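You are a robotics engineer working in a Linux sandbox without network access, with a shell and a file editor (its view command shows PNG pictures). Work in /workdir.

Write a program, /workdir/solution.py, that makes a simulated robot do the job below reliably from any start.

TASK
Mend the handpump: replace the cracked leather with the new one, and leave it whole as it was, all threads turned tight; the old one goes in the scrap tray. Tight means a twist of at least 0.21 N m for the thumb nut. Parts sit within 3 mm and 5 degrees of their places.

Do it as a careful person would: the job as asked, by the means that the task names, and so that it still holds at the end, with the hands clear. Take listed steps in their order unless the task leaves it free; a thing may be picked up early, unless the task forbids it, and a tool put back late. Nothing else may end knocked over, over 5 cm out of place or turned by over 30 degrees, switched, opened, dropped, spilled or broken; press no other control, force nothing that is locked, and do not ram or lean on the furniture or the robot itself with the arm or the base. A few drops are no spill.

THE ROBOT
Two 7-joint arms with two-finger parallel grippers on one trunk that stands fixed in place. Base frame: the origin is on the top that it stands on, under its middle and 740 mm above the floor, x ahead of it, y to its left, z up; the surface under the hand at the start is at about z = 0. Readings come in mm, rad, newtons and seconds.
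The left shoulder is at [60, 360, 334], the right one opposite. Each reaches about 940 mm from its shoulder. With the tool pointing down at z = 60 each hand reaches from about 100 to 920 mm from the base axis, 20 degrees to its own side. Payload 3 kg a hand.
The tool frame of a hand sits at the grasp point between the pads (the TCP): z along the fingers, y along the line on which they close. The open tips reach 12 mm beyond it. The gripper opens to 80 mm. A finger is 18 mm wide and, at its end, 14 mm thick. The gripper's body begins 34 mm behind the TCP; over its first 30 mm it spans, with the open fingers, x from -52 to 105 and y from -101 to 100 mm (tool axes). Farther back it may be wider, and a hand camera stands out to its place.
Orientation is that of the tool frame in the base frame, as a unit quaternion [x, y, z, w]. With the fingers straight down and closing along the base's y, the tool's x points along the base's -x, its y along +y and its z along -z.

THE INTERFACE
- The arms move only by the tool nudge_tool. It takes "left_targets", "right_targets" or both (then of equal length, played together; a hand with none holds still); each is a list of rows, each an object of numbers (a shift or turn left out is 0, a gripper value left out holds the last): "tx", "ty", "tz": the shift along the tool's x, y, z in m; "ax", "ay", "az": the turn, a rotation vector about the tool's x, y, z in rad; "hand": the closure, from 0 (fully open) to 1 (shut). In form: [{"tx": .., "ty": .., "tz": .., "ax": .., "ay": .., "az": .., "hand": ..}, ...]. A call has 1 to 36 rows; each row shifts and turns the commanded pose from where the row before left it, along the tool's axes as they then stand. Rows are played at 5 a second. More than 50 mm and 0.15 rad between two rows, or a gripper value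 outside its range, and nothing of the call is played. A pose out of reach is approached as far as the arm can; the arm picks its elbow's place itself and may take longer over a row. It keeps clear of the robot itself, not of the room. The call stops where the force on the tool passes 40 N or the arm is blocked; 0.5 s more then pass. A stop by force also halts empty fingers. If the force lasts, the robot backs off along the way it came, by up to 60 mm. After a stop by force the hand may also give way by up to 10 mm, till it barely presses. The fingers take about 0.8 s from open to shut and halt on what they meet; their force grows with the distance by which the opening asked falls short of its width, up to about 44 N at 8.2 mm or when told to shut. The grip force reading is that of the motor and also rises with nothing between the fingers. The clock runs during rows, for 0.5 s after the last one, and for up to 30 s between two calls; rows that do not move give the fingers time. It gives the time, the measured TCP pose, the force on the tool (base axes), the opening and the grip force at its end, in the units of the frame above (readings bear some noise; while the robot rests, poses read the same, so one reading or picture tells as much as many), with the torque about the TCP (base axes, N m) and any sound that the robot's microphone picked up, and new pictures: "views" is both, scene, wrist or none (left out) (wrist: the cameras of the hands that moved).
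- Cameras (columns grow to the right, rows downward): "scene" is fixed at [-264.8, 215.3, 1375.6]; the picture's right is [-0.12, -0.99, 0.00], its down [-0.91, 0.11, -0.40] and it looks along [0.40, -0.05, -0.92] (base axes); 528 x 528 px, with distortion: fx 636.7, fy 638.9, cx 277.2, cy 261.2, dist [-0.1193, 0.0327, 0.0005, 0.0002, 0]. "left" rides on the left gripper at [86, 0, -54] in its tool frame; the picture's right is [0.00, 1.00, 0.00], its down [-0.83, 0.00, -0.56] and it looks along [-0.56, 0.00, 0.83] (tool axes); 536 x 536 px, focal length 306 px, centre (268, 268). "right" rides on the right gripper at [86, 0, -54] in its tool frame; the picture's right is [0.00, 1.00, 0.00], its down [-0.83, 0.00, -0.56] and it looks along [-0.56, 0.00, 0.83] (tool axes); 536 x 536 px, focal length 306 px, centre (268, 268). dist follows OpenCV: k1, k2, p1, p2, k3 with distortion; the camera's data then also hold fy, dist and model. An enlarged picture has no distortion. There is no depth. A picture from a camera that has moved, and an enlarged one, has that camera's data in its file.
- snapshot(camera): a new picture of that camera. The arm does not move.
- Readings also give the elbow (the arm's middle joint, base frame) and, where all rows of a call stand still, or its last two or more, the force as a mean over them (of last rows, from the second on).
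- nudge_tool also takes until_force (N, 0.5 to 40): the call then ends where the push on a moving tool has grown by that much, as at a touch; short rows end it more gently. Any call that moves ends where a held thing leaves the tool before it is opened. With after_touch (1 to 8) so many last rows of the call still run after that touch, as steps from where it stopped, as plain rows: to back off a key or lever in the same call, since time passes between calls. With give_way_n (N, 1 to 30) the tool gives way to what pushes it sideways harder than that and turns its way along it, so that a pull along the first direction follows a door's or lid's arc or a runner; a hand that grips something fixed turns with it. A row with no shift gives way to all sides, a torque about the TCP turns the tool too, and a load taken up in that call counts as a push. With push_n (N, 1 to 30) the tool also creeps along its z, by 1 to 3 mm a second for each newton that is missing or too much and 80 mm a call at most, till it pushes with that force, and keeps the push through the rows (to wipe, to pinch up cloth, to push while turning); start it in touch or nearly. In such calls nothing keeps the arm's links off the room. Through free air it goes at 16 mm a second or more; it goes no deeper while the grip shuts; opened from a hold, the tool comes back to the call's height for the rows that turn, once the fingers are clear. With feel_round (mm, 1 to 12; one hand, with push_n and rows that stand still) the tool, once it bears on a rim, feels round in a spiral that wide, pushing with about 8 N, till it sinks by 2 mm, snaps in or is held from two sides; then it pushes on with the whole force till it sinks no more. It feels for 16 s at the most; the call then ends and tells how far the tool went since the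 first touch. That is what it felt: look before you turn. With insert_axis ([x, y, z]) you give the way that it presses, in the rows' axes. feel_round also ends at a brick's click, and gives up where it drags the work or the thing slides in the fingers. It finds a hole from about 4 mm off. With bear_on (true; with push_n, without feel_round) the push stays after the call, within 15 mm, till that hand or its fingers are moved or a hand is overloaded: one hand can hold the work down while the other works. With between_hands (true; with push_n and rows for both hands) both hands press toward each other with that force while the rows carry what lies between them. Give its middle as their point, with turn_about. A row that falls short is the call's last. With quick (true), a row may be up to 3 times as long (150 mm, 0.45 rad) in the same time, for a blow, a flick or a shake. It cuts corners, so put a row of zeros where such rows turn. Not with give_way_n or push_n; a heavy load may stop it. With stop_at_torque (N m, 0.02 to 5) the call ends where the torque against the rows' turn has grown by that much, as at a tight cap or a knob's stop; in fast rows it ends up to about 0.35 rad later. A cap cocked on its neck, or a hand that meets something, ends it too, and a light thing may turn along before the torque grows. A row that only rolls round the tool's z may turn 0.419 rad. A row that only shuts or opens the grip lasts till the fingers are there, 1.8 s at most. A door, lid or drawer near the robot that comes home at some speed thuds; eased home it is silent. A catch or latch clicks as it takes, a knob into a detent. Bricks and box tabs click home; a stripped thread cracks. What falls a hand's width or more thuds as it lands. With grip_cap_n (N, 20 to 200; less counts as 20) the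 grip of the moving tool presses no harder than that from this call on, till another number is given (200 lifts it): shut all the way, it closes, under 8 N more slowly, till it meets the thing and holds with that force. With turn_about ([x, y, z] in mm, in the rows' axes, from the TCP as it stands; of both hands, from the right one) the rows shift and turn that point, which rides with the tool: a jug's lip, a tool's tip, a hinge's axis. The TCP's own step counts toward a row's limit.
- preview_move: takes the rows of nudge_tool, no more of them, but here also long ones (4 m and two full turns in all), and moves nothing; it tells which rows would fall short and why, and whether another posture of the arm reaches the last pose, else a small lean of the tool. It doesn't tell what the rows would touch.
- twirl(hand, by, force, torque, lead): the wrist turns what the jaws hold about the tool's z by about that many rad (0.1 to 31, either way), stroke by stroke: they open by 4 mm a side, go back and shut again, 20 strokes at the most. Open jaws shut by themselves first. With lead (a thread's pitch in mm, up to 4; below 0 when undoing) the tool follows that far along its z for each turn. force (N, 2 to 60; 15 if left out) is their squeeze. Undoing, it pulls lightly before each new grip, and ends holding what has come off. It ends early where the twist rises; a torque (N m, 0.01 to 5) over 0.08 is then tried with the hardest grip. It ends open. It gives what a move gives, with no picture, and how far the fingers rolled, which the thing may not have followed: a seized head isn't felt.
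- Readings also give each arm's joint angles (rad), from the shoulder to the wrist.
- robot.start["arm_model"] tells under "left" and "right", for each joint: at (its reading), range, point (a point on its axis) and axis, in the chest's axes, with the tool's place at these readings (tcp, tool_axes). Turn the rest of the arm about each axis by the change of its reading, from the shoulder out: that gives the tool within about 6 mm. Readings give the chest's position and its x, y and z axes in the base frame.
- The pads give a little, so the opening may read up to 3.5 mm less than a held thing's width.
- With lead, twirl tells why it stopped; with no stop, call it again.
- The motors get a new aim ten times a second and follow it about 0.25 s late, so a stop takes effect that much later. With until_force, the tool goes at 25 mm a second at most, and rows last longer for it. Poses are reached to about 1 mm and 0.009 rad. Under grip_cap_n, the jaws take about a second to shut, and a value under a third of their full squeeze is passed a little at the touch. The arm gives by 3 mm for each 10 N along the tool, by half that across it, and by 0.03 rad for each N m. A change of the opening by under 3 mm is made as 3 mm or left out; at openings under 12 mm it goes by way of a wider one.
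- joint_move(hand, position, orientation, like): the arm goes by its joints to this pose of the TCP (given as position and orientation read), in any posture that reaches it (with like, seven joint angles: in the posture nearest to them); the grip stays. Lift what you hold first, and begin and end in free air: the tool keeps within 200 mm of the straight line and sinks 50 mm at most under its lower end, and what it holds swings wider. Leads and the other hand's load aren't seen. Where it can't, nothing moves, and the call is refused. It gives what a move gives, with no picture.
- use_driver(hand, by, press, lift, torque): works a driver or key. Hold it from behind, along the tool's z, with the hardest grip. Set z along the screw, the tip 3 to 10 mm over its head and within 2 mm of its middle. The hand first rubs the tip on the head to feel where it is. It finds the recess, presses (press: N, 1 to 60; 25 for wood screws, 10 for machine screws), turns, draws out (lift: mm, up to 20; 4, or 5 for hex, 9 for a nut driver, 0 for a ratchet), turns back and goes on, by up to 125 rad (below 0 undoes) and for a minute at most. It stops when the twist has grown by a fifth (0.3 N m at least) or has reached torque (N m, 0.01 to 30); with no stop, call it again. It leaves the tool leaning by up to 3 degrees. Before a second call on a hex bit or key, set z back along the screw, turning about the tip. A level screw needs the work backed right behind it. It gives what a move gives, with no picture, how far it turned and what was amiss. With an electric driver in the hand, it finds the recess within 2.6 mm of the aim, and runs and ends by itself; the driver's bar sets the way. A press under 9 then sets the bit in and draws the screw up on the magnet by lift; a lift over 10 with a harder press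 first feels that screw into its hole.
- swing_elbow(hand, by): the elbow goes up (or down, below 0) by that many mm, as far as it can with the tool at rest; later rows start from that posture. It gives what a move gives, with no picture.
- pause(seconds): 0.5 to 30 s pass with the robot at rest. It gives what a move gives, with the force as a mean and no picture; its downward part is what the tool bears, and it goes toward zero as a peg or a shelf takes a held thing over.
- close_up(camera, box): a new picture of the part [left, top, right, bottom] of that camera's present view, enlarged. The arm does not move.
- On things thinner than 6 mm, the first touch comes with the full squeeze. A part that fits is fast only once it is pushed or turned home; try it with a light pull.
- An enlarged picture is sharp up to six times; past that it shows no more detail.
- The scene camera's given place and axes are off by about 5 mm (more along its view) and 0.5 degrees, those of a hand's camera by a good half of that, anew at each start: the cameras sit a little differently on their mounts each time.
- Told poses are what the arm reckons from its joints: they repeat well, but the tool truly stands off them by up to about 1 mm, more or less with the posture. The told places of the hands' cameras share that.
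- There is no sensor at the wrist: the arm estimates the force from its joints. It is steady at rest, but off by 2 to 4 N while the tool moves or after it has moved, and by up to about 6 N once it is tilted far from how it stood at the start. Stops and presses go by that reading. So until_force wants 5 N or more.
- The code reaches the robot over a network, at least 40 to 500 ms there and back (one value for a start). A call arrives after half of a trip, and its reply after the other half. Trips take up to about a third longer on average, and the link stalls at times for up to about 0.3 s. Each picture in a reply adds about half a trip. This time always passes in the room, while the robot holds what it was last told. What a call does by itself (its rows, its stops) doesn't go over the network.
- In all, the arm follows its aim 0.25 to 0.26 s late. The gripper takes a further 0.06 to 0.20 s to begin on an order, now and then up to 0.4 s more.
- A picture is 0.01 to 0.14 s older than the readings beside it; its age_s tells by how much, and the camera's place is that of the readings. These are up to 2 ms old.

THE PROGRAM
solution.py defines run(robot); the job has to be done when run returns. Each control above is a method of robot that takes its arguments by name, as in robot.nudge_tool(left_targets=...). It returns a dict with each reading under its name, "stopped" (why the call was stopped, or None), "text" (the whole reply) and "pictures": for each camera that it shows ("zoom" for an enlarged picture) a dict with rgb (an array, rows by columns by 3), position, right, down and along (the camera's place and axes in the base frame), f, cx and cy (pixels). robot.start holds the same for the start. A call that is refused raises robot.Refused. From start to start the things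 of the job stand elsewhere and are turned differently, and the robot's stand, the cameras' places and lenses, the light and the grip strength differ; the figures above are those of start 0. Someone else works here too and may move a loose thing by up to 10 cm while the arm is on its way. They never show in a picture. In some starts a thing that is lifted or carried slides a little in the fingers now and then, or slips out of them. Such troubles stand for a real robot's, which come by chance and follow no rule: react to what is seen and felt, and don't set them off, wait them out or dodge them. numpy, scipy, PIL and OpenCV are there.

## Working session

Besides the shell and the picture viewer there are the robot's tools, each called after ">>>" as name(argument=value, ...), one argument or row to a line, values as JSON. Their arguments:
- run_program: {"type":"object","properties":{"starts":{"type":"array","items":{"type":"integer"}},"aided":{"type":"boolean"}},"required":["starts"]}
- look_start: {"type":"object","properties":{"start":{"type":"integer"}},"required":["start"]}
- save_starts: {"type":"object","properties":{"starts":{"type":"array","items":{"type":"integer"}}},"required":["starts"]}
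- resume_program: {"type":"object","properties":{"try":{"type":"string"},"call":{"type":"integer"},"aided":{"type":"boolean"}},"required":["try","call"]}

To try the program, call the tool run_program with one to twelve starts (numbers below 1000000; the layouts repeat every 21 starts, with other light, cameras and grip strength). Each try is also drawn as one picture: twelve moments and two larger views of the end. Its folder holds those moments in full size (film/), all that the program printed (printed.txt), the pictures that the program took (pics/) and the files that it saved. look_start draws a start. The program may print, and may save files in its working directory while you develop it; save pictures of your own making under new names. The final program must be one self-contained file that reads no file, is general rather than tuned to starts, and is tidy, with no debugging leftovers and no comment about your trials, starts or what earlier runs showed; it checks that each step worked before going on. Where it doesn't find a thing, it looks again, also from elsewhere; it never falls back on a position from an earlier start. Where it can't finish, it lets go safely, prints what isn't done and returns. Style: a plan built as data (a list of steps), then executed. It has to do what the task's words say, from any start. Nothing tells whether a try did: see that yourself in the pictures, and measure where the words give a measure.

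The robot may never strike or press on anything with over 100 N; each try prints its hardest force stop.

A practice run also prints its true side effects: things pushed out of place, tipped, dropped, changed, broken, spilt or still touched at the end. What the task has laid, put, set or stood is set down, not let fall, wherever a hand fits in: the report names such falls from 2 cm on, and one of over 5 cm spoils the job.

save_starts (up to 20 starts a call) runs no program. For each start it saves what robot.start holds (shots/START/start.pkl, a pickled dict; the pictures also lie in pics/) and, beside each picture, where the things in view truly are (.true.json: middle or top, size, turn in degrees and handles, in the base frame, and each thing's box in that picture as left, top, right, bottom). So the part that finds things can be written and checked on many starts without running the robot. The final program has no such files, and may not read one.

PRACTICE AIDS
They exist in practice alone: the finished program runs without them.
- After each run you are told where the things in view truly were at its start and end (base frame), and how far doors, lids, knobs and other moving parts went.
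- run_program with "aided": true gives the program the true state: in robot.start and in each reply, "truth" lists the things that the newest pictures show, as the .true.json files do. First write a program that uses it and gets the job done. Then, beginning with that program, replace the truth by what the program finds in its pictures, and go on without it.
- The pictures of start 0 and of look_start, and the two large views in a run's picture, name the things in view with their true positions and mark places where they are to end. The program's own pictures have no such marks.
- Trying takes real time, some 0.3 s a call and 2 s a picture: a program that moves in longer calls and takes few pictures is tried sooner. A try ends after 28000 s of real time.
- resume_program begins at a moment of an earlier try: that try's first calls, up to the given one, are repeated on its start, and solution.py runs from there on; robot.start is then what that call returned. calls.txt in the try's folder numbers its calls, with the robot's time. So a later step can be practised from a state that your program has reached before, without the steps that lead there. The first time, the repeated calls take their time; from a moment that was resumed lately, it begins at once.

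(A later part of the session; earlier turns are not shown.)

```bash
cd /workdir; cat src/d_things.py; cat src/a_geometry.py
```

```text
# -------------------------------------------------------------------------------------- the things

# Each thing has its origin under its middle.  The x of the base, the pump and the leathers runs
# from stud to stud; their y points to the pump's lever and to the hinge of the leather's flap.
STUDS = (-62., 62.)
LEATHER_SEAT, PUMP_SEAT, NUT_SEAT, STUD_TOP, TRAY_FLOOR = 70., 74., 79., 95., 4.
THREAD = 7.5
PLATE = hull([(62, 0, 15.5), (0, 0, 30), (-62, 0, 15.5), (0, 0, 30)], 6.)
FLANGE = hull([(61.9, 0, 15.1), (0, 0, 30.2), (-61.9, 0, 15.1), (0, 0, 30.2)], 4.5)
BOARD = rectangle(100, 60, 2., 10.)
TRAY_RIM = rectangle(100, 55, 9., 10.)
SHEET = pose((0, -29, 132), turn('x', -27))

# solids: what it fills; balls: the same for a carried thing; period: the turn that leaves its
# outline the same; margin: how far on either side of an edge the coarse search compares colours.
Kind = namedtuple('Kind', 'edges solids balls period margin', defaults=((), (), 180., 6.))


def about(kind, pivot):
    """The same kind of thing with its origin at `pivot`."""
    back = inverse(pivot)

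    def edges(eye):
        rows = kind.edges(apply(pivot, eye))
        return np.c_[apply(back, rows[:, :3]), rows[:, 3:6] @ pivot[:3, :3], rows[:, 6:9] @ pivot[:3, :3], rows[:, 9]]
    return Kind(edges, placed(back, kind.solids))


def narrowing(width):
    """The share by which all of a leather narrows between jaws that hold its knob at this width."""
    return max(0., 1 - width / 21.1)


def squashed(leather, width):
    """A leather as it looks in jaws that close along y."""
    scale = np.array([1, 1 - narrowing(width), 1])

    def edges(eye):
        rows = leather.edges(eye / scale)
        return edge_rows(rows[:, :3] * scale, rows[:, 3:6], rows[:, 6:9], ANY)
    return Kind(edges, leather.solids[-1:])


def lying(tilt):
    """The pose of a nut that is tipped over by an angle, with its head over the origin."""
    axes = turn('y', tilt)
    return pose((-14 * axes[0, 2], 0, -(np.array([(9, 0, 0), (14, 0, 7), (14, 0, 21)]) @ axes[2]).min()), axes)


def footing(T):
    """The level pose under a nut that lies at T."""
    return T @ inverse(lying(tilt_of(T)))


def edgewise(tilt):
    """The pose of a leather that stands on one long edge."""
    return pose(30 * np.sin(np.radians(tilt)) * UP, turn('x', tilt))


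def plate_solids(low, high):
    flank = [Solid(level(i * 28.9, j * 8.2, (low + high) / 2, -i * j * 13.5), np.array([31, 14, (high - low) / 2]), 0., 0.)
             for i in (1, -1) for j in (1, -1)]
    return flank + [block((-77.5, -15.5, low), (77.5, 15.5, high), 15.5), post(0, 0, 30, low, high)]


def base_edges(eye):
    bolts = [silhouette(circle(i * 88, j * 47.5, 4.6, 8), 24, 28, eye, DARK) for i in (1, -1) for j in (1, -1)]
    studs = [flanks((x, 0, 81), (x, 0, 92), 4., eye, ANY) for x in STUDS]
    return np.concatenate([silhouette(BOARD, 0, 22, eye, WARM), *bolts, *studs])


def pump_edges(eye):
    holes = [hole(x, 4.4, 5 * (eye[2] > 0), ANY) for x in STUDS]
    return np.concatenate([silhouette(FLANGE, 0, 5.1, eye, BRASS), *holes,
                           silhouette(circle(0, 0, 26.2, 24), 105.5, 116.6, eye, BRASS),
                           flanks((0, 0, 15), (0, 0, 90), 22.1, eye, BRASS, 10),
                           flanks((0, 0, 145), (0, 48, 149.6), 3.9, eye, ANY),
                           flanks((0, 56, 150.3), (0, 97, 154.3), 7.6, eye, ANY),
                           flanks((0, -30, 88.4), (0, -62, 89.7), 7.6, eye, BRASS)])


def leather_edges(tone):
    def edges(eye):
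        holes = [hole(x, 5., 4 * (eye[2] > 0), ANY) for x in STUDS]
        return np.concatenate([silhouette(PLATE, 0, 4, eye, tone), *holes,
                               silhouette(circle(0, 0, 11., 16), 4, 21, eye, ANY, (False, True))])
    return edges


def hinge_side(view, T):
    """Above 0 if a leather's flap has its hinge toward y: the dark cut is then on the other side."""
    darkness = []
    for middle in (90, 270):
        points, normals = circle(0, 0, 19.7, 12, middle - 24, middle + 24)
        line = apply(T, points[:, None] + np.linspace(-4, 4, 33)[:, None] * normals[:, None] + 4 * UP)
        seen = view.sees(line[:, 16] + UP, placed(T, LEATHER_SOLIDS))
        profile = bilinear(view.channels[..., 0].copy(), view.project(line))[seen]
        darkness.append(np.median(np.median(profile, 1) - profile.min(1)) if seen.sum() > 3 else .2)
    return darkness[1] - darkness[0]


def nut_edges(eye):
    """The collar's end shows against the bench, but not against the head, which has the same shade."""
    head, collar = circle(0, 0, 14.1, 28), circle(0, 0, 9., 18)
    end = silhouette(collar, 0, 7, eye, ANY, (True, False))
    behind = end[:, :2] + 7 * (end[:, :2] - eye[:2]) / max(-eye[2], 1e-3)
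    rows = [silhouette(head, 7, 21, eye, DARK), flanks((0, 0, 9), (0, 0, 19), 14.4, eye, DARK, 5),
            end[np.linalg.norm(behind, axis=1) > 14.5], flanks((0, 0, 1.5), (0, 0, 5.5), 9., eye, ANY, 3)]
    if eye[2] > 21:
        rows += [near_rim(head, 21, eye), hole(0, 4.2, 21, ANY)]
    if eye[2] < 0:
        rows += [near_rim(head, 7, eye), near_rim(collar, 7, eye), near_rim(collar, 0, eye), hole(0, 5.3, 0, ANY)]
    return np.concatenate(rows)


def tray_edges(eye):
    return silhouette(TRAY_RIM, 0, 32, eye, RED)


def leaflet_edges(_):
    """Three sides of the sheet, and the outlines of three boards that are printed on it."""
    lines = [(LIGHT, (-210, 149), (-210, -149), (210, -149), (210, 149)),
             (DARK, (77, -52), (77, -124), (192, -124), (192, -52), (77, -52)),
             (DARK, (-192, 53), (-106, 22), (-71, 50)), (DARK, (-44, -114), (18, -135), (43, -113))]
    rows = []
    for tone, *corners in lines:
        corners = apply(SHEET, [(x, 0, z) for x, z in corners])
        for a, b in zip(corners, corners[1:]):
            rows.append(segment(a, b, np.cross(SHEET[:3, 1], b - a), tone, int(np.linalg.norm(b - a) / 12) + 3)[1:-1])
    return np.concatenate(rows)


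def finger_edges(width):
    def edges(_):
        rows = []
        for s in (1, -1):
            def at(x, y, z):
                return x, s * (width / 2 + y), z
            rows += [segment(at(9, 2.5, 8.3), at(9, 8, 8.3), (1, 0, 1), ANY),
                     segment(at(-9, 2, -6.15), at(-9, 8, -6.15), (-1, 0, -1), ANY),
                     segment(at(9, 9, 6.5), at(9, 9, -4.5), (0, s, 0), DARK, 12),
                     segment(at(6, 8.3, -6.3), at(-7, 8.3, -6.3), (0, s, 0), DARK, 12),
                     segment(at(9, 14.15, 6.5), at(9, 14.15, -4.5), (0, s, 0), ANY)]
        return np.concatenate(rows)
    return edges


def hand_solids(width):
    """What of a hand stands in its own camera's way."""
    half = width / 2
    pads = [block((-9.5, s * (half + 7) - 7.7, -7), (9.5, s * (half + 7) + 7.7, 9)) for s in (1, -1)]
    fingers = [rod((0, s * (half + 11), -6), (0, s * (half + 34), -40), 12.5) for s in (1, -1)]
    return pads + fingers + [block((-22, -100, -90), (20, 100, -36))]


PLATE_BALLS = [(x, 0, 6, r) for x, r in ((-62, 18), (-35, 24), (0, 31), (35, 24), (62, 18))]
PUMP_BRASS = np.concatenate([PLATE[0][::5] * .85 + 3 * UP, circle(0, 0, 21, 6)[0] + 111 * UP, [(0, y, 89) for y in (-38, -52, -66)],
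                             *[circle(0, 0, 16, 4)[0] + z * UP for z in (25, 55, 85)]])
LEATHER_FACES = np.eye(4), pose(4 * UP, turn('x', 180))
LEATHER_TIPS = np.r_[PLATE[0][::3], circle(0, 0, 11, 6)[0] + 22 * UP]
LEATHER_SOLIDS = plate_solids(0, 4) + [post(0, 0, 11, 4, 22)]

BASE = Kind(base_edges, [block((-100, -60, 0), (100, 60, 24.5)), post(0, 0, 36, 22, 34), post(0, 0, 25, 24, 62),
                         *plate_solids(60, 70), *[post(x, 0, 4, 70, STUD_TOP) for x in STUDS]], margin=8.)
PUMP = Kind(pump_edges,
            plate_solids(0, 5) + [post(0, 0, 22.5, 5, 105), post(0, 0, 26.3, 104, 117), post(0, 0, 18, 117, 124),
                                  block((-5, -8, 115), (5, 24, 148)), rod((0, -8, 144), (0, 54, 150), 4.),
                                  rod((0, 52, 150), (0, 101, 155), 8.), rod((0, 0, 89), (0, -74, 90), 8.),
                                  rod((0, -66, 90), (0, -73, 60), 8.5)],
            PLATE_BALLS + [(0, 0, z, 29) for z in (35, 70, 105)] + [(0, y, 140 + .15 * y, 16) for y in (0, 30, 60, 90)]
            + [(0, -45, 86, 14), (0, -70, 76, 20)], 360.)
NEW_LEATHER = Kind(leather_edges(WARM), LEATHER_SOLIDS, PLATE_BALLS)
OLD_LEATHER = Kind(leather_edges(DARK), LEATHER_SOLIDS, PLATE_BALLS)
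NUT = Kind(nut_edges, [post(0, 0, 9, 0, 7), post(0, 0, 14, 7, 21)], [(0, 0, 11, 18)], 1., 5.)
ASSEMBLY = [BASE, about(PUMP, level(0, 0, -PUMP_SEAT)), *[about(NUT, level(x, 0, -NUT_SEAT)) for x in STUDS]]
HANDPUMP = Kind(lambda eye: np.concatenate([part.edges(eye) for part in ASSEMBLY]),
                [s for part in ASSEMBLY for s in part.solids], period=360., margin=7.)
TRAY = Kind(tray_edges, [block((-100, -55, 0), (100, 55, TRAY_FLOOR), 9.)]
            + [block((-95, s * 53.5 - 1.5, 0), (95, s * 53.5 + 1.5, 32)) for s in (1, -1)]
            + [block((s * 98.5 - 1.5, -50, 0), (s * 98.5 + 1.5, 50, 32)) for s in (1, -1)], margin=8.)
LEAFLET = Kind(leaflet_edges, [*placed(SHEET, [block((-210, 1, -149), (210, 4, 149))]), block((-210, -25, 0), (210, 97, 130))],
               period=360., margin=9.)

BENCH = block((-2000, -2000, -500), (2000, 2000, 0))
WALLS = [block((595, -2000, 0), (1500, 2000, 2000)), block((-2000, -1500, 0), (2000, -545, 2000))]
MAST = [post(0, 0, 46, 0, 85), block((-100, -26, 84), (74, 26, 110)), rod((-8, 0, 100), (-190, 0, 860), 20),
        block((-260, -110, 800), (-50, 110, 1000))]


def foot_solids(y):
    return [block((-95, y - 97, 0), (134, y + 97, 25), 45), block((-85, y - 80, 0), (128, y + 80, 90), 55),
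            post(60, y, 62, 0, 300)]


def mast_fence(leeway):
    """About the room round the mast that the robot keeps its elbows out of."""
    return [rod((-56, 0, 300), (-190, 0, 860), 45. - 2 * leeway)]


def foot_fence(y, leeway):
    """About the room round an arm's foot that the robot keeps its hands out of."""
    *blocks, pillar = foot_solids(y)
    return placed(np.eye(4), blocks, 18. - leeway) + [pillar, post(60, y, 67, 0, 180)._replace(swell=30. - leeway)]
"""Mend the handpump.

Both thumb nuts are undone and laid on the bench, the pump is lifted off, the cracked leather goes
to the scrap tray and the new one onto the studs; then the pump and the nuts go back and the nuts
are turned tight.  Lengths are in mm and angles in degrees, except joint angles (rad).

A pose is a 4 x 4 matrix.  A stance is a pose of the tool, written as (x, y, z, azimuth, lean, roll):
the tool's x points to the azimuth, the wrist leans that way, and the jaws close off level by the roll.
"""
import copy
import itertools
from collections import namedtuple

import cv2
import numpy as np
from scipy.spatial.transform import Rotation

UP = np.array([0., 0., 1.])
SIDES = ('left', 'right')
RANDOM = np.random.default_rng(0)


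class Trouble(Exception):
    """An attempt did not work out."""


# ---------------------------------------------------------------------------------------- geometry

def unit(v):
    return np.asarray(v, float) / np.linalg.norm(v, axis=-1, keepdims=True)


def wrap(angle):
    return (angle + 180.) % 360. - 180.


def heading(angle):
    return np.array([np.cos(np.radians(angle)), np.sin(np.radians(angle)), 0. * angle]).T


def turn(axis, angle):
    return Rotation.from_euler(axis, angle, degrees=True).as_matrix()


def pose(place=(0, 0, 0), axes=np.eye(3)):
    T = np.eye(4)
    T[:3, :3], T[:3, 3] = axes, place
    return T


def level(x, y, z, yaw=0.):
    return pose((x, y, z), turn('z', yaw))


def inverse(T):
    return np.linalg.inv(T)


def apply(T, points):
    return np.asarray(points, float) @ T[:3, :3].T + T[:3, 3]


def riding(poses, points):
    """Where points lie that ride with each of many poses."""
    return points[..., :3] @ poses[:, :3, :3].transpose(0, 2, 1) + poses[:, None, :3, 3]


def nudged(T, changes):
    """A pose shifted along, and turned about, its own axes; one pose for each row of changes."""
    steps = np.tile(np.eye(4), (len(changes), 1, 1))
    steps[:, :3, :3], steps[:, :3, 3] = Rotation.from_rotvec(changes[:, 3:], degrees=True).as_matrix(), changes[:, :3]
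    return T @ steps


def yaw_of(T):
    return np.degrees(np.arctan2(T[1, 0], T[0, 0]))


def tilt_of(T):
    return np.degrees(np.arccos(np.clip(T[2, 2], -1, 1)))


def apart(A, B):
    """Distance and angle between two poses."""
    angle = Rotation.from_matrix(A[:3, :3].T @ B[:3, :3]).magnitude()
    return np.linalg.norm(A[:3, 3] - B[:3, 3]), np.degrees(angle)


def stance(place, azimuth, lean):
    return np.array([*place, azimuth, lean, 0.])


def tool_pose(s):
    """The pose of a stance, or the poses of many."""
    (ca, cl, cr), (sa, sl, sr) = np.cos(np.radians(s.T[3:])), np.sin(np.radians(s.T[3:]))
    zero = 0 * ca
    ahead, across, down = np.array([[ca, sa, zero, zero], [sa * cr, -ca * cr, sr, zero], [sa * sr, -ca * sr, -cr, zero]])
    return np.array([cl * ahead + sl * down, across, cl * down - sl * ahead, [*s.T[:3], zero + 1]]).T


def stance_of(T, near=0.):
    """The stance of a pose, or the stances of many, with the azimuth that lies nearest to `near`."""
    x, y, z, place = T.T[:, :3]
    azimuth = near + wrap(np.degrees(np.arctan2(y[0], -y[1])) - near)
    ahead = heading(azimuth).T
    lean, roll = np.degrees([np.arctan2(-(z * ahead).sum(0), (x * ahead).sum(0)), np.arcsin(y[2].clip(-1, 1))])
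    return np.array([*place, azimuth, lean, roll]).T


def shifted(s, by):
    return s + by @ np.eye(3, 6)


def raised(s, height):
    return shifted(s, np.multiply.outer(height, UP))


def swung(s, angle):
    return s + np.multiply.outer(angle, np.eye(6)[3])


def backed(s, distance):
    return shifted(s, -distance * tool_pose(s)[..., :3, 2])


def between(a, b, step, swing):
    """The stances after a up to b, at most `step` and `swing` apart; a and b may be many."""
    count = max(np.linalg.norm((b - a)[..., :3], axis=-1).max() / step,
                np.linalg.norm((b - a)[..., 3:], axis=-1).max() / swing)
    return np.linspace(a, b, max(1, int(np.ceil(count - 1e-6))) + 1)[1:]


# A solid is a rectangle with round corners, drawn out along its z and swollen on all sides.
Solid = namedtuple('Solid', 'pose half corner swell')


def block(low, high, corner=0., axes=np.eye(3)):
    low, high = np.array(low, float), np.array(high, float)
    return Solid(pose((low + high) / 2, axes), (high - low) / 2, corner, 0.)


def post(x, y, radius, low, high):
    return block((x - radius, y - radius, low), (x + radius, y + radius, high), radius)


def rod(a, b, radius):
    a, b = np.array(a, float), np.array(b, float)
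    axes = Rotation.align_vectors([unit(b - a)], [UP])[0].as_matrix()
    return Solid(pose((a + b) / 2, axes), np.array([radius, radius, np.linalg.norm(b - a) / 2]), radius, 0.)


def ball(centre, radius):
    return Solid(pose(centre), np.zeros(3), 0., radius)


def placed(T, solids, swell=0.):
    return [Solid(T @ s.pose, s.half, s.corner, s.swell + swell) for s in solids]


class Solids:
    """Distances from many points to the nearest of many solids."""

    def __init__(self, solids):
        poses = np.array([s.pose for s in solids], np.float32)
        self.axes = poses[:, :3, :3].transpose(1, 2, 0).reshape(3, -1)
        self.shift = np.einsum('ki,kij->jk', poses[:, :3, 3], poses[:, :3, :3]).reshape(-1)
        self.corner = np.array([s.corner for s in solids], np.float32)
        self.swell = np.array([s.swell for s in solids], np.float32)
        self.core = np.array([s.half - [s.corner, s.corner, 0] for s in solids], np.float32).T

    def distance(self, points):
        local = points.reshape(-1, 3).astype(np.float32) @ self.axes - self.shift
        out = np.maximum(np.abs(local).reshape(len(local), 3, -1) - self.core, 0) ** 2
        side = np.maximum(np.sqrt(out[:, 0] + out[:, 1]) - self.corner, 0)
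        return (np.sqrt(side ** 2 + out[:, 2]) - self.swell).min(1).reshape(points.shape[:-1])

    def hide(self, points, eye):
        """Which points lie behind a solid, seen from `eye`."""
        reach = np.linalg.norm(eye - points, axis=1)
        rays, gone = unit(eye - points), np.ones(len(points))
        hidden = np.zeros(len(points), bool)
        for _ in range(48):
            going = np.flatnonzero(~hidden & (gone < reach - 4))
            if not len(going):
                break
            free = self.distance(points[going] + gone[going, None] * rays[going])
            hidden[going] = free <= 0
            gone[going] += np.maximum(free, 1.5 + gone[going] / 30)
        return hidden
```

```bash
cd /workdir; cat src/e_arms.py; cat dev/build.py; cat dev/ed.py; cat dev/lg.sh; cat dev/t57.py; cat dev/t70.py
```

```text
# ---------------------------------------------------------------------------------------- the arms

HAND_BALLS = np.array([(x, y, -46, 14) for x in (-10, 12) for y in np.linspace(-89, 89, 11)]
                      + [(0, y, z, 28) for y in np.linspace(-77, 77, 6) for z in (-62, -80)]
                      + [(x, y, z, 10) for x in (-44, -30) for y in (-10, 10) for z in (-50, -64)]
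                      + [(0, 0, -95, 38), (0, 0, -130, 53), (60, 0, -127, 33), (55, 0, -82, 18)]
                      + [(88, y, -54, 23) for y in (-6, 6)], float)
# The postures in which an arm overlooks the bench, and in which it is out of the other's way.
LOOKOUT = np.array([.15, -.66, -.13, 2.31, .26, 1.99, .03])
PARKED = np.array([0., -.66, 0., 2.08, 0., 2., 0.])
LINK_MARGIN, JOINT_MARGIN, FARTHEST_BACK = 8., .06, -1.35


def finger_balls(width):
    finger = (3, 7, 6, 7), (-3, 7, 6, 7), (0, 9, -3, 10), (0, 13, -13, 11), (0, 22, -27, 13)
    return np.array([(x, s * (width / 2 + y), z, r) for s in (1, -1) for x, y, z, r in finger])


class Chain:
    """The kinematics of one arm for many postures at once, with balls that cover its links."""

    def __init__(self, start, side):
        model, chest = start['arm_model'][side], np.array(start['chest position'])
        self.home = np.array(model['at'])
        self.low, self.high = np.array(model['range']).T
        self.low[1] = max(self.low[1], FARTHEST_BACK)
        self.points, self.axes = np.array(model['point']) + chest, unit(model['axis'])
        self.tool = pose(model['tcp'] + chest, Rotation.from_matrix(np.array(model['tool_axes']).T).as_matrix())
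        self.cross = np.array([np.cross(np.eye(3), a) for a in self.axes])
        shoulder, _, _, elbow, wrist, _, flange = self.points
        upper, down = unit(self.points[2] - shoulder), self.tool[:3, 2]
        fore = self.axes[4] * np.sign(self.axes[4] @ (wrist - elbow))
        aside = self.axes[5] * (1 if side == 'right' else -1)
        flange = flange + down * ((wrist - flange) @ down)
        balls = [(0, shoulder + k * self.axes[1], 58) for k in (-70, 0, 70)]
        balls += [(link, shoulder + k * upper, 60) for link, k in ((1, 110), (1, 170), (2, 220), (2, 265))]
        balls += [(2, elbow + k * self.axes[3], 57) for k in (-55, 0, 55)]
        balls += [(3, wrist - k * fore, 58) for k in (320, 280, 230)]
        balls += [(4, wrist - k * fore + off * aside, r) for k, off, r in
                  ((185, 40, 48), (140, 75, 34), (100, 82, 34), (55, 82, 40), (0, 80, 50), (0, 35, 50))]
        balls += [(5, wrist - 5 * aside, 50), (5, (wrist + flange) / 2, 48)]
        balls += [(5, flange + k * down, 48) for k in (-35, 0, 35)]
        self.link, self.centres, self.radii = (np.array(part) for part in zip(*balls))

    def links(self, Q):
        change = (np.atleast_2d(Q) - self.home)[..., None, None]
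        own = np.eye(3) + np.sin(change) * self.cross + (1 - np.cos(change)) * (self.cross @ self.cross)
        turns, shifts = [np.tile(np.eye(3), (len(own), 1, 1))], [np.zeros((len(own), 3))]
        for i in range(7):
            turns.append(turns[-1] @ own[:, i])
            shifts.append(shifts[-1] + (turns[-2] - turns[-1]) @ self.points[i])
        return np.stack(turns[1:], 1), np.stack(shifts[1:], 1)

    def shape(self, Q):
        """The poses of the tool and the centres of the links' balls."""
        turns, shifts = self.links(Q)
        last = np.tile(np.eye(4), (len(turns), 1, 1))
        last[:, :3, :3], last[:, :3, 3] = turns[:, 6], shifts[:, 6]
        return last @ self.tool, np.einsum('nbij,bj->nbi', turns[:, self.link], self.centres) + shifts[:, self.link]

    def solve(self, Q, T, rounds):
        """The least changes of the postures Q that reach the poses T, and which of them arrive."""
        for done in range(rounds + 1):
            turns, shifts = self.links(Q)
            place = turns[:, 6] @ self.tool[:3, 3] + shifts[:, 6]
            twist = T[..., :3, :3] @ (turns[:, 6] @ self.tool[:3, :3]).transpose(0, 2, 1)
            error = np.c_[(T[..., :3, 3] - place) / 250, Rotation.from_matrix(twist).as_rotvec()]
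            if done == rounds:
                return Q, np.linalg.norm(error, axis=1) < 2e-3
            axes = np.einsum('nkij,kj->nki', turns, self.axes)
            levers = place[:, None] - np.einsum('nkij,kj->nki', turns, self.points) - shifts
            columns = np.concatenate([np.cross(axes, levers) / 250, axes], 2)
            step = (columns @ np.linalg.solve(columns.transpose(0, 2, 1) @ columns + 1e-4 * np.eye(6), error[..., None]))[..., 0]
            step /= np.maximum(1, 2 * np.abs(step).max(1, keepdims=True))
            Q = np.clip(Q + step, self.low + (rounds > 5) * .2, self.high - (rounds > 5) * .2)

    def solids(self, q):
        (tool,), (centres,) = self.shape(q)
        hand = placed(tool, [block((-55, -102, -150), (110, 102, 12), 40.)])
        return hand + [ball(c, r) for c, r in zip(centres, self.radii)]


class Room:
    """What one arm, with its jaws at some opening, has to keep clear of."""

    def __init__(self, chain, solids, opening, leeway):
        self.chain = chain
        self.solids, self.foot = Solids(solids), Solids(foot_fence(chain.points[0, 1], leeway))
        self.hand = np.r_[HAND_BALLS, finger_balls(opening)]
        self.pads = self.hand[:, 2] > -5

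    def hand_gaps(self, T):
        gaps = self.solids.distance(riding(T, self.hand)) - self.hand[:, 3]
        return np.c_[gaps[:, self.pads].min(1), gaps[:, ~self.pads].min(1)]

    def hand_fits(self, stances):
        return self.hand_gaps(tool_pose(stances)).min(1) > 0

    def gaps(self, Q, load=None):
        """Per posture, the clearances of pads, hand, links, own foot, own body, ceiling, each joint and the load's balls.

        The ceiling keeps the tool below the elbow, since above it the robot may choose postures of its own.
        """
        chain = self.chain
        T, centres = chain.shape(Q)
        near, moving, far = chain.link <= 1, chain.link >= 1, chain.link >= 4
        outer = np.concatenate([centres[:, far], riding(T, self.hand)], 1), np.r_[chain.radii[far], self.hand[:, 3]]
        gaps = [*self.hand_gaps(T).T, self.solids.distance(centres[:, moving]) - chain.radii[moving] - LINK_MARGIN,
                self.foot.distance(outer[0]) - outer[1],
                np.linalg.norm(outer[0][:, :, None] - centres[:, None, near], axis=3) - outer[1][:, None] - chain.radii[near],
                centres[:, chain.link == 2, 2] + 80 - T[:, 2:3, 3],
                *(100 * (np.minimum(Q - chain.low, chain.high - Q) - JOINT_MARGIN)).T]
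        if load is not None:
            spots = riding(T, load)
            gaps += [np.minimum(self.solids.distance(spots), self.foot.distance(spots) + 12) - load[..., 3],
                     np.linalg.norm(spots[:, :, None] - centres[:, None], axis=3) - load[..., 3:] - chain.radii]
        return np.array([g.reshape(len(T), -1).min(1) for g in gaps]).T

    def gap(self, Q, load=None):
        """The least clearance in each posture; the pads have to come close to things, so theirs counts fourfold."""
        gaps = self.gaps(Q, load)
        return np.minimum(4 * gaps[:, 0], gaps[:, 1:].min(1))

    def freest(self, Q):
        return Q[np.minimum(self.gaps(Q).min(1), 60).argmax()]

    def postures(self, stances, tries):
        """Clear postures that reach the stances, and the index of the stance of each."""
        index = np.repeat(np.arange(len(stances)), tries)
        seeds = RANDOM.uniform(self.chain.low, self.chain.high, (len(index), 7))
        seeds[::2, :6] = LOOKOUT[:6] + RANDOM.normal(0, .6, seeds[::2, :6].shape)
        Q, arrived = self.chain.solve(seeds, tool_pose(stances[index]), 24)
        if arrived.any():
            arrived[arrived] = self.gap(Q[arrived]) > 0
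        return Q[arrived], index[arrived]

    def follow(self, Q, ways, loads=None):
        """Track each way from its posture as the arm would: the last postures and the least clearances."""
        Q, gap = Q.copy(), np.full(len(Q), 50.)
        for leg in range(ways.shape[1] - 1):
            for stances in between(ways[:, leg], ways[:, leg + 1], 25., 10.) if len(Q) else ():
                live = np.flatnonzero(gap > 0)
                if len(live):
                    after, arrived = self.chain.solve(Q[live], tool_pose(stances[live]), 3)
                    smooth = arrived & (np.abs(after - Q[live]).max(1) < .4)
                    room = self.gap(after, None if loads is None else loads[live])
                    Q[live], gap[live] = after, np.where(smooth, np.minimum(gap[live], room), -1.)
        return Q, gap

    def path(self, start, goal):
        """Postures from start to goal, between which the arm can go by its joints."""
        ends = np.array([start, goal])
        least, wanted = self.gaps(ends) - 1.5, np.array([1, 1, 1.3, .7, .7] + 8 * [.8])

        def line(a, b):
            return np.linspace(a, b, 2 + int(np.abs(b - a).max() / .02))[1:]

        def clear(Q):
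            away = np.abs(Q[:, None] - ends).max(2, keepdims=True)
            return (self.gaps(Q) >= np.minimum((least + 2 * margin * wanted * away).min(1), margin * wanted)).all(1)

        def grow(tree, towards):
            branch = min(tree, key=lambda nodes: np.linalg.norm(nodes[-1] - towards))
            whole = line(branch[-1], towards)
            for Q in np.array_split(whole, 1 + len(whole) // 15):
                free = clear(Q).cumprod().sum()
                if free > 3 or free == len(Q):
                    branch = branch + [Q[-1 if free == len(Q) else free - 3]]
                    tree.append(branch)
                if free < len(Q):
                    return branch, False
            return branch, True

        trees = [[start]], [[goal]]
        for count, margin in enumerate(np.linspace(32., 8., 1200)):
            tree = trees[count % 2]
            centres = start + RANDOM.random() * (goal - start), PARKED, *[tree[i][-1] for i in RANDOM.integers(len(tree), size=3)]
            samples = centres[count % 5] + RANDOM.normal(0, RANDOM.uniform(.1, .6), (12, 7))
            grown, _ = grow(tree, self.freest(samples) if count else goal)
            joined, met = grow(trees[1 - count % 2], grown[-1])
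            if met:
                nodes = (grown + joined[::-1])[::-1 if count % 2 else 1]
                kept = [0]
                while kept[-1] < len(nodes) - 1:
                    kept.append(next((j for j in range(len(nodes) - 1, kept[-1] + 1, -1)
                                      if clear(line(nodes[kept[-1]], nodes[j])).all()), kept[-1] + 1))
                return [nodes[i] for i in kept]
        raise Trouble('there is no clear path for the arm')


class Arm:
    """One arm with its camera.  `aim` is the commanded pose, from which the rows of a move count,
    and `shunned` holds the stances at which something went wrong."""

    def __init__(self, robot, side):
        self.robot, self.side, self.reading = robot, side, robot.start
        self.chain = Chain(robot.start, side)
        self.aim, self.stance, self.shunned = self.pose, stance_of(self.pose), []
        self.mount = inverse(self.pose) @ told_camera(robot.start['pictures'][side])

    def read(self, name):
        return np.array(self.reading[f'{self.side}_{name}'], float)

    @property
    def pose(self):
        return pose(self.read('position'), Rotation.from_quat(self.read('orientation')).as_matrix())

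    @property
    def joints(self):
        return self.read('joint angles')

    @property
    def width(self):
        return float(self.read('gripper_width'))

    def dislike(self, stances):
        """An extra cost for stances like the shunned ones."""
        off = stances[..., None, :] - np.reshape(self.shunned, (-1, 6))
        off[..., 3] = wrap(off[..., 3])
        return 3 * np.exp(-((off / [40, 40, 40, 25, 25, 25]) ** 2).sum(-1)).sum(-1)

    def forget_aim(self):
        self.aim, self.stance = self.pose, stance_of(self.pose, self.stance[3])

    def ask(self, control, **arguments):
        try:
            return getattr(self.robot, control)(**arguments)
        except self.robot.Refused as why:
            raise Trouble(f'{control} was refused: {why}') from None

    def pause(self, seconds=.5):
        self.reading = self.ask('pause', seconds=seconds)

    def rows(self, way, step, swing):
        """The rows for a way: stances to pass, and numbers, which are openings of the jaws.

        The robot keeps four decimals of a row, so each row makes up for the rounding of the last.
        """
        rows, aim, at = [], self.aim, self.stance
        for item in way:
            if np.isscalar(item):
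                rows.append({'hand': float(np.clip(1 - item / 80, 0, 1))})
                continue
            for at in between(at, item, step, swing):
                change = inverse(aim) @ tool_pose(at)
                values = np.r_[change[:3, 3] / 1000, Rotation.from_matrix(change[:3, :3]).as_rotvec()].round(4)
                aim = aim @ pose(1000 * values[:3], Rotation.from_rotvec(values[3:]).as_matrix())
                rows.append(dict(zip(('tx', 'ty', 'tz', 'ax', 'ay', 'az'), values.tolist())))
        return rows, aim, at

    def move(self, way, step=25., swing=8., **options):
        """Follow a way; tells why the arm stopped short of its end, if it did."""
        rows, self.aim, self.stance = self.rows(way, step, swing)
        for first in range(0, len(rows), 36):
            self.reading = self.ask('nudge_tool', **{f'{self.side}_targets': rows[first:first + 36]}, **options)
            why = self.reading['stopped'] or ('out of reach' in self.reading['text'] and 'out of reach')
            if why:
                self.forget_aim()
                return why
        return None

    def go(self, way, **options):
        why = self.move(way, **options)
        if why:
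            raise Trouble(f'the {self.side} arm stopped: {why}')

    def feel(self, target, force, step=2.):
        """Go straight and slowly towards a stance; tells whether something was met on the way."""
        line, aimed = unit((target - self.stance)[:3]), target
        why = self.move([target], step=step, until_force=force)
        if why and 'was asked' not in why:
            raise Trouble(f'the {self.side} arm stopped: {why}')
        if why:
            self.stance = shifted(aimed, line * (line @ (self.pose[:3, 3] - aimed[:3])))
            self.aim = tool_pose(self.stance)
        return bool(why)

    def lower(self, target, depth=5.):
        """Feel down to a stance and a little beyond; tells how far above it something bore the hand."""
        for force in (8., 13.):
            if not self.feel(raised(target, -depth), force) or self.pose[2, 3] < target[2] + 3:
                break
        return self.pose[2, 3] - target[2]

    def feel_round(self):
        """Press lightly downward and feel round till what is held sinks."""
        self.reading = self.ask('nudge_tool', **{f'{self.side}_targets': [{}] * 3}, push_n=8., feel_round=4.,
                                insert_axis=(-self.aim[2, :3]).round(4).tolist())
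        self.forget_aim()

    def reaches(self, way):
        rows = self.rows(way, 200., 30.)[0][:36]
        return 'every row is in reach' in self.ask('preview_move', **{f'{self.side}_targets': rows})['text']

    def travel(self, path):
        """Go by the joints through postures, in hops short enough to be made as they are planned.

        Tells whether the tool arrived; the robot may decline a hop, or end it in a posture of its own.
        """
        planned = path[0]
        for a, b in zip(path, path[1:]):
            tools = self.chain.shape(np.linspace(a, b, 20))[0]
            length = np.linalg.norm(np.diff(tools[:, :3, 3], axis=0), axis=1).sum()
            for q in np.linspace(a, b, 2 + int(max(length / 280, np.abs(b - a).max() / 1.3)))[1:]:
                if np.abs(self.joints - planned).max() > .12:
                    return False
                T, planned = self.chain.shape(q)[0][0], q
                try:
                    self.reading = self.ask('joint_move', hand=self.side, position=T[:3, 3].tolist(), like=q.tolist(),
                                            orientation=Rotation.from_matrix(T[:3, :3]).as_quat().tolist())
                except Trouble:
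                    return False
                self.aim, self.stance = T, stance_of(T)
                if self.reading['stopped']:
                    self.forget_aim()
                    raise Trouble(f"the {self.side} arm stopped: {self.reading['stopped']}")
        return True

    def look(self, centre=None, radius=0.):
        """A view of all that the camera sees, or an enlarged one of a ball; None if that is out of sight."""
        if centre is None:
            picture = self.ask('snapshot', camera=self.side)['pictures'][self.side]
        else:
            whole = self.robot.start['pictures'][self.side]
            x, y, depth = apply(inverse(self.pose @ self.mount), centre)
            size = whole['rgb'].shape[0]
            middle = np.array([whole['cx'], whole['cy']]) + whole['f'] * np.array([x, y]) / max(depth, 1.)
            if middle.min() < 0 or middle.max() > size:
                return None
            half = int(np.clip(whole['f'] * radius * np.linalg.norm([x, y, depth]) / depth ** 2, size / 12, size / 2))
            corner = np.clip(middle - half, 0, size - 2 * half).astype(int)
            picture = self.ask('close_up', camera=self.side, box=[*corner.tolist(), *(corner + 2 * half).tolist()])['pictures']['zoom']
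        return View(picture, self.pose @ self.mount, placed(self.pose, hand_solids(self.width)))

    def calibrate(self):
        """Find how the camera truly sits, from where it sees the open fingers."""
        self.go([80., 80.])
        view = self.look()
        view.screens = []
        found = fit([view], Kind(finger_edges(80.)), self.pose, (10, 10, 10, 0, 0, 0), (3, 3, 3, .3, .3, .3))
        if found.share < .7:
            raise Trouble(f'the {self.side} camera does not see its fingers')
        self.mount = inverse(found.pose) @ view.camera

    def true_camera(self, seen, true):
        """Turn the camera about the TCP, so that it sees a far point where that truly is."""
        seen, true = apply(inverse(self.pose), [seen, true])
        self.mount = pose(axes=Rotation.align_vectors([true], [seen])[0].as_matrix()) @ self.mount
import sys,glob,base64
# usage: build.py final | dev [state.pkl|-] [steps]
src=''.join(open(f).read() for f in sorted(glob.glob('/workdir/src/*.py')))
if sys.argv[1]!='final':
    res=base64.b64encode(open(sys.argv[2],'rb').read()).decode() if len(sys.argv)>2 and sys.argv[2]!='-' else None
    steps=eval(sys.argv[3]) if len(sys.argv)>3 else None
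    src+="\nRESUME=%r\nSTEPS=%r\nTRACE='examine seek see_held start_route arrive reach_nut reach_for set_down thread_on feel_centre look_around still_there deliver'.split()\n"%(res,steps)
    if len(sys.argv)>4: src+=open(sys.argv[4]).read()
    src+=open('/workdir/dev/harness.py').read()
open('/workdir/solution.py','w').write(src); compile(src,'s','exec'); print(len(src.split('\n')),'lines')
def sub(path,a,b):
    import glob
    path=glob.glob('/workdir/src/%s_*.py'%path)[0] if len(path)==1 else path
    s=open(path).read(); assert s.count(a)==1,(path,a,s.count(a)); open(path,'w').write(s.replace(a,b))
def cut(path,a,b,new):
    "replace from the start of a up to the start of b"
    import glob
    path=glob.glob('/workdir/src/%s_*.py'%path)[0] if len(path)==1 else path
    s=open(path).read(); assert s.count(a)==1,(path,a,s.count(a)); i=s.index(a); k=s.index(b,i+1) if b else len(s); open(path,'w').write(s[:i]+new+s[k:])
#!/bin/bash
# lg.sh run from to [width]
awk -v a=$2 -v b=$3 '/^#[0-9]+ /{n=substr($1,2)+0} n>=a && n<=b' /workdir/runs/$1/log.txt | sed -e 's/  */ /g' -e 's/\[ /[/g' -e 's/ \]/]/g' | cut -c1-${4:-190}
__name__='x'; exec(open('/workdir/dev/t5.py').read())
def from_state(path,lay):
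    j=fake(lay); st=pickle.load(open(path,'rb')); j.__dict__.update(st['job']); j.lost=set()
    for a,d in zip(j.arms,st['arms']): a.shunned=d['shunned']
    return j
if sys.argv[0].endswith('t57.py'):
  name='right nut'
  for n in (868,910,952,1037,1075):
    j=from_state(f'dev/keep/039/039_start138/state_12_{n}.pkl',138%21); T=j.at[name]; print(n,P(T))
    spots=j.spots(name)
    for arm in j.arms:
        room,tk=j.takings(arm,name,NUT_HOLD,T,0.)
        print('  ',arm.side,len(tk),sorted({(int(round(wrap(t.grip.stance[3]-yaw_of(footing(T))))),int(t.grip.stance[4])) for t in tk if abs(wrap(2*(t.grip.stance[3]-yaw_of(footing(T)))))<2}))
    fars=[(s@lying(t),c+m) for s,c in spots for t,m in TIPPING[:3]]
    t0=time.time(); R=j.routes(name,T,fars)
    print('  ',[(round(r[0].cost,1),r[0].near.grip[3:5].round(),r[0].far.grip.round()) if r else None for r in R],'%.1fs'%(time.time()-t0))
__name__='x'; exec(open('/workdir/dev/t57.py').read())
from collections import Counter
def last_state(run,s):
    d=f'dev/keep/{run}/{run}_start{s}'; f=max(glob.glob(d+'/state_*.pkl'),key=lambda p:int(p.split('_')[-1][:-4]))
    return from_state(f,s%21)
if sys.argv[0].endswith('t70.py'):
 for s,name in ((175,'right nut'),(176,'right nut'),(181,'left nut'),(182,'right nut'),(185,'left nut')):
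    j=last_state('042',s); T=j.at[name]; print(s,P(T),'foot',P(footing(T)),'leaflet',P(j.at['leaflet']),'tray',P(j.at['tray']))
    for lw in (0,12):
        print('   ',[dict(Counter((int(wrap(t.grip.stance[3])//30*30),int(t.grip.stance[4])) for t in j.takings(a,name,NUT_HOLD,T,lw)[1]).most_common(5)) for a in j.arms])
```

```bash
cd /workdir; cat dev/harness.py; cat dev/t5.py | head -60; cat dev/t61.py; cat dev/t72.py; cat dev/t73.py; ls runs | tail -15; ls dev/keep
```

```text
# ======================================================================== practice harness (dev only)
import pickle, base64, traceback, time as _time, functools
np.set_printoptions(precision=2, suppress=True, linewidth=220)
_log = open('log.txt', 'w'); _looks = []; _S = dict(n=0, job=None, truth=None)
def LOG(*a):
    print(*a, file=_log, flush=True)
def P(T):
    return '(%.1f %.1f %.1f y%.1f t%.1f)' % (*T[:3, 3], yaw_of(T), tilt_of(T))
def brief(x):
    if isinstance(x, Fit): return '%s share %.2f n %d' % (P(x.pose), x.share, x.found)
    if isinstance(x, End): return 'End%s' % x.grip
    if isinstance(x, Arm): return x.side
    if isinstance(x, np.ndarray): return P(x) if x.shape == (4, 4) else str(x)
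    if isinstance(x, (str, float, int, bool)) or x is None: return str(x)
    if isinstance(x, tuple) and not hasattr(x, '_fields'): return ' '.join(map(brief, x))
    return '.'
class Spy:
    def __init__(s, robot):
        s.r = robot; s.start = robot.start; s.Refused = robot.Refused
    def __getattr__(s, name):
        def call(**k):
            try:
                r = getattr(s.r, name)(**k)
            except s.Refused as e:
                _S['n'] += 1; LOG('#%d REFUSED' % _S['n'], name, e); raise
            _S['n'] += 1; _S['truth'] = r.get('truth')
            side = k.get('hand') or k.get('camera') or ('left' if 'left_targets' in k else 'right' if 'right_targets' in k else None)
            extra = [l[:110] for l in r['text'].split('\n') if l and not l.startswith(('left_', 'right_', 'chest', 'head pan', 'time', 'left joints', 'right joints', 'truth', 'stops so far'))]
            line = '#%d %s %s t%s' % (_S['n'], name[:5], side and side[0], r.get('time'))
            if name in ('nudge_tool', 'joint_move'):
                T = pose(r[side + '_position'], Rotation.from_quat(r[side + '_orientation']).as_matrix())
                a = _S['job'].arms[side == 'right']
                line += ' r%d %s' % (len(k.get(side + '_targets', [])), stance_of(T))
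                if name == 'nudge_tool':
                    line += ' e%s lag%.2f' % (T[:3, 3] - a.aim[:3, 3], Rotation.from_matrix(T[:3, :3] @ a.aim[:3, :3].T).as_rotvec(degrees=True)[2])
                line += ' F%s Tz%.2f w%.1f g%.0f' % (np.array(r[side + '_wrist_force']), r[side + '_wrist_torque'][2], r[side + '_gripper_width'], r[side + '_grasp_force'])
            if name in ('snapshot', 'close_up'):
                extra = [e for e in extra if 'sound' in e]
                now = ['%s[%g %g %g] y%g t%g' % (t['name'][:7], *t['centre'], t['yaw'], t.get('tilt') or 0) for t in r.get('truth') or [] if 'centre' in t]
                line += ' ' + ' '.join(x for x in now if x not in _S.setdefault('told', set())); _S['told'].update(now)
            LOG(line, extra or '')
            return r
        return call
def _traced(f):
    @functools.wraps(f)
    def g(self, *a, **k):
        t = _time.process_time()
        try:
            r = f(self, *a, **k)
        except Trouble as e:
            LOG('   !!', f.__name__, brief(a), '->', e); raise
        more = ' abs ' + P(a[0].pose @ r) if f.__name__ in ('see_held',) else ''
        LOG('   >', f.__name__, brief(a), '->', brief(r) + more, '[%.1fs]' % (_time.process_time() - t))
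        return r
    return g
for _n in TRACE:
    if hasattr(Job, _n): setattr(Job, _n, _traced(getattr(Job, _n)))
_fit = fit
def fit(views, kind, guess, *a, **k):
    r = _fit(views, kind, guess, *a, **k)
    import sys
    who = sys._getframe(1).f_code.co_name
    if who in ('see_held', 'see_base', 'calibrate'): LOG('      fit', who, len(views), brief(r), 'moved', (inverse(guess) @ r.pose)[:3, 3])
    return r
_look = Arm.look
def look(self, *a, **k):
    v = _look(self, *a, **k)
    if v:
        j = _S['job']
        _looks.append(dict(n=_S['n'], side=self.side, pose=self.pose, width=self.width, q=self.joints, mount=self.mount, at=dict(j.at), truth=_S['truth']))
        pickle.dump(_looks, open('looks.pkl', 'wb'))
    return v
Arm.look = look
_init = Job.__init__
def init(self, robot):
    _init(self, robot); _S['job'] = self
    if RESUME:
        st = pickle.loads(base64.b64decode(RESUME)); _S['n'] = st['n']
        self.__dict__.update(st['job'])
        for arm, d in zip(self.arms, st['arms']): arm.__dict__.update(d)
Job.__init__ = init
def _marked(i, step):
    @functools.wraps(step)
    def g(job, *a):
        st = dict(n=_S['n'], step=i, job={k: v for k, v in job.__dict__.items() if k not in ('arms', 'busy', 'ends')}, start=job.arms[0].robot.start,
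                  arms=[{k: getattr(x, k) for k in ('aim', 'stance', 'mount', 'shunned')} for x in job.arms])
        st['start'] = {k: v for k, v in st['start'].items() if k in ('arm_model', 'chest position')}
        if not job.busy: pickle.dump(st, open('state_%d_%d.pkl' % (i, _S['n']), 'wb'))
        LOG('=== step', i, a, 'after call', _S['n']); _S['step'] = i
        return step(job, *a)
    return g
PLAN = [p._replace(action=_marked(i, p.action)) for i, p in enumerate(PLAN)]
_print = print
def print(*a, **k):
    LOG('   PRINT', *a)
    if 'file' not in k: _print('#%d' % _S['n'], *[str(x)[:150] for x in a])
def LOG(*a):
    _print(*a, file=_log, flush=True)
_survey = Job.survey
def survey(job, *a):
    if job.lost and 'base' in job.at: _marked(_S.get('step', 0), lambda j: None)(job)
    return _survey(job, *a)
Job.survey = survey
if RESUME:
    _st = pickle.loads(base64.b64decode(RESUME)); PLAN = PLAN[_st['step']:]
if STEPS: PLAN = [p for p in PLAN if p[0] in STEPS] if isinstance(STEPS, list) else PLAN[:STEPS]
_run = run
def run(robot):
    spy = Spy(robot)
    if RESUME:
        spy.start = dict(_st['start'], **robot.start)
        if len(spy.start.get('pictures') or {}) < 2 or 'left' not in spy.start['pictures']:
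            spy.start['pictures'] = {s: robot.snapshot(camera=s)['pictures'][s] for s in SIDES}
            _st['n'] += 2; globals()['RESUME'] = base64.b64encode(pickle.dumps(_st))
    try:
        _run(spy)
    except Exception:
        LOG(traceback.format_exc()); _print(traceback.format_exc()[-500:])
exec(open('/workdir/dev/rep.py').read())
import os; SEED=int(os.environ.get('SEED',0)); RANDOM=np.random.default_rng(SEED)
class FakeArm:
    def __init__(s,st,side): s.side=side; s.chain=Chain(st,side); s.joints=PARKED.copy(); s.width=80.; s.shunned=[]
    dislike=Arm.dislike
    def pause(s): pass
class Fake(Job):
    def rest(s,p): pass
    def undo(s,name): s.loose.add(name)
    def takings(s,*a):
        r=Job.takings(s,*a); s.ns.append(len(r[1])); return r
    def arrive(s,arm,name,first,last,way):
        op=THINGS[name][1].opening
        try: s.paths=len(s.room(arm,op,name).path(last,PARKED)),len(s.room(arm,op).path(PARKED,first))
        except Trouble: s.ns.append('NOPATH'); return False
        return True
    def routes(s,*a,**k):
        s.last=Job.routes(s,*a,**k); return s.last
    def carry(s,name,*a,**k):
        ok=Job.carry(s,name,*a,**k)
        if not ok: print(name,'NO ROUTE',s.ns); s.ns=[]
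        return ok
    def pick_up(s,*a): pass
    def let_go(s): pass
    def deliver(s,arm,name,a,b):
        c=s.last[arm is s.arms[1]][0].cost
        print('%-9s'%name[:9],arm.side[0],'c%.1f'%c,s.ns,a.grip[[0,1,3,4]].round(),b.grip[[0,1,3,4]].round(),'via' if np.abs((a.over+b.over)/2-a.via).max()>1 else '','path',*s.paths,'t %.0f'%(time.time()-s.t),flush=True)
        s.at[name]=b.pose; s.ns=[]; s.t=time.time(); s.dropped.discard(name)
def fake(i):
    st=pickle.load(open(f'shots/{i}/start.pkl','rb')); Ly=layout(i); B=Ly['base']
    j=Scene.__new__(Fake); j.arms=[FakeArm(st,s) for s in SIDES]; j.lost=set(); j.dropped=set(); j.felt={}; j.variety=0.; j.turns={}; j.loose=set(SEATS); j.ns=[]; j.t=time.time()
    j.at={'base':B,'tray':Ly['tray'],'leaflet':Ly['leaflet'],'new leather':Ly['new']}
    for n in ('pump','cracked leather','right nut','left nut'): j.at[n]=B@SEATS[n]
    return j
def do(j,step):
    for k in range(5):
        if step.check(j,*step.things): return
        try: step.action(j,*step.things)
        except Trouble as e: print(e)
    print('FAILED',step.title)
if __name__=='__main__':
  for i in map(int,sys.argv[1:]):
    j=fake(i); at=j.at
    print('---',i,at['base'][:2,3],at['new leather'][:2,3])
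    for step in PLAN:
        if step.action in (Job.lay_aside,Job.scrap,Job.put_on):
            if 'nut' in step.things[0] and step.action is Job.lay_aside: at[step.things[0]]=j.rests_on_studs(step.things[0])
            do(j,step)
__name__='x'; exec(open('/workdir/dev/t54.py').read())
def pic_of(run,n):
    "the n-th call's picture"
    L=looks(run); fs=sorted(glob.glob(f'{run}/pics/*.png'),key=lambda f:int(f.split('/')[-1].split('_')[0])); return fs[list(L).index(n)-len(L)]
def zview(run,n):
    d=looks(run)[n]; p=load(pic_of(run,n))
    v=View(p,d['pose']@d['mount'],placed(d['pose'],hand_solids(d['width']))); v.rgb=p['rgb']; v.d=d; v.p=p; return v
if sys.argv[0].endswith('t61.py'):
    run=sys.argv[1]; ims=[cv2.resize(zview(run,int(n)).rgb,(330,330),interpolation=cv2.INTER_AREA) for n in sys.argv[2:]]
    cv2.imwrite('dev/m0.png',np.hstack(ims)[...,::-1])
__name__='x'; exec(open('/workdir/dev/t70.py').read())
for run,s,name,T in (('042',175,'right nut',None),('042',176,'right nut',level(186,-69,24)),('042',181,'left nut',None),('042',182,'right nut',None),('040',152,'right nut',level(130,-267,0)),('040',156,'right nut',level(157,-293,0)@lying(90))):
  j=last_state(run,s); T=j.at[name] if T is None else T; j.at[name]=T
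  for a in j.arms: a.shunned=[]
  print(s,P(footing(T)),[[len(j.takings(a,name,NUT_HOLD._replace(opening=40),T,lw)[1]) for a in j.arms] for lw in (0,6,12)])
  try: j.lay_aside(name)
  except Trouble as e: print(e)
__name__='x'; exec(open('/workdir/dev/t57.py').read())
fs=sorted(glob.glob('dev/keep/042/042_start175/state_8_*.pkl')); print(fs)
j=from_state(fs[0],175%21); a=j.arms[1]; q=np.array([0.74, -0.745, -0.201, 1.768, -0.614, 2.239, -0.101])
T,c=a.chain.shape(q); print(T[0,:3,3]); o=np.argsort(c[0,:,1]-a.chain.radii)[:4]; print(c[0,o].round(),a.chain.radii[o],a.chain.link[o],(c[0,o,1]-a.chain.radii[o]).round())
room=j.room(a,44.); print(room.gaps(q[None]).round())
goal=np.array([-0.34,0.13,0.88,2.85,-2.56,-0.19,-1.92])
for k in range(4):
    p=room.path(PARKED,goal); print(np.round(p[1:-1],2))
047_start164
047_start165
047_start166
048_start187
048_start188
048_start189
048_start190
048_start191
048_start192
048_start193
048_start194
048_start195
048_start196
048_start197
048_start198
009_start4
032
033
035
038
039
040
042
616_left.json
616_left.png
617_zoom.json
617_zoom.png
```

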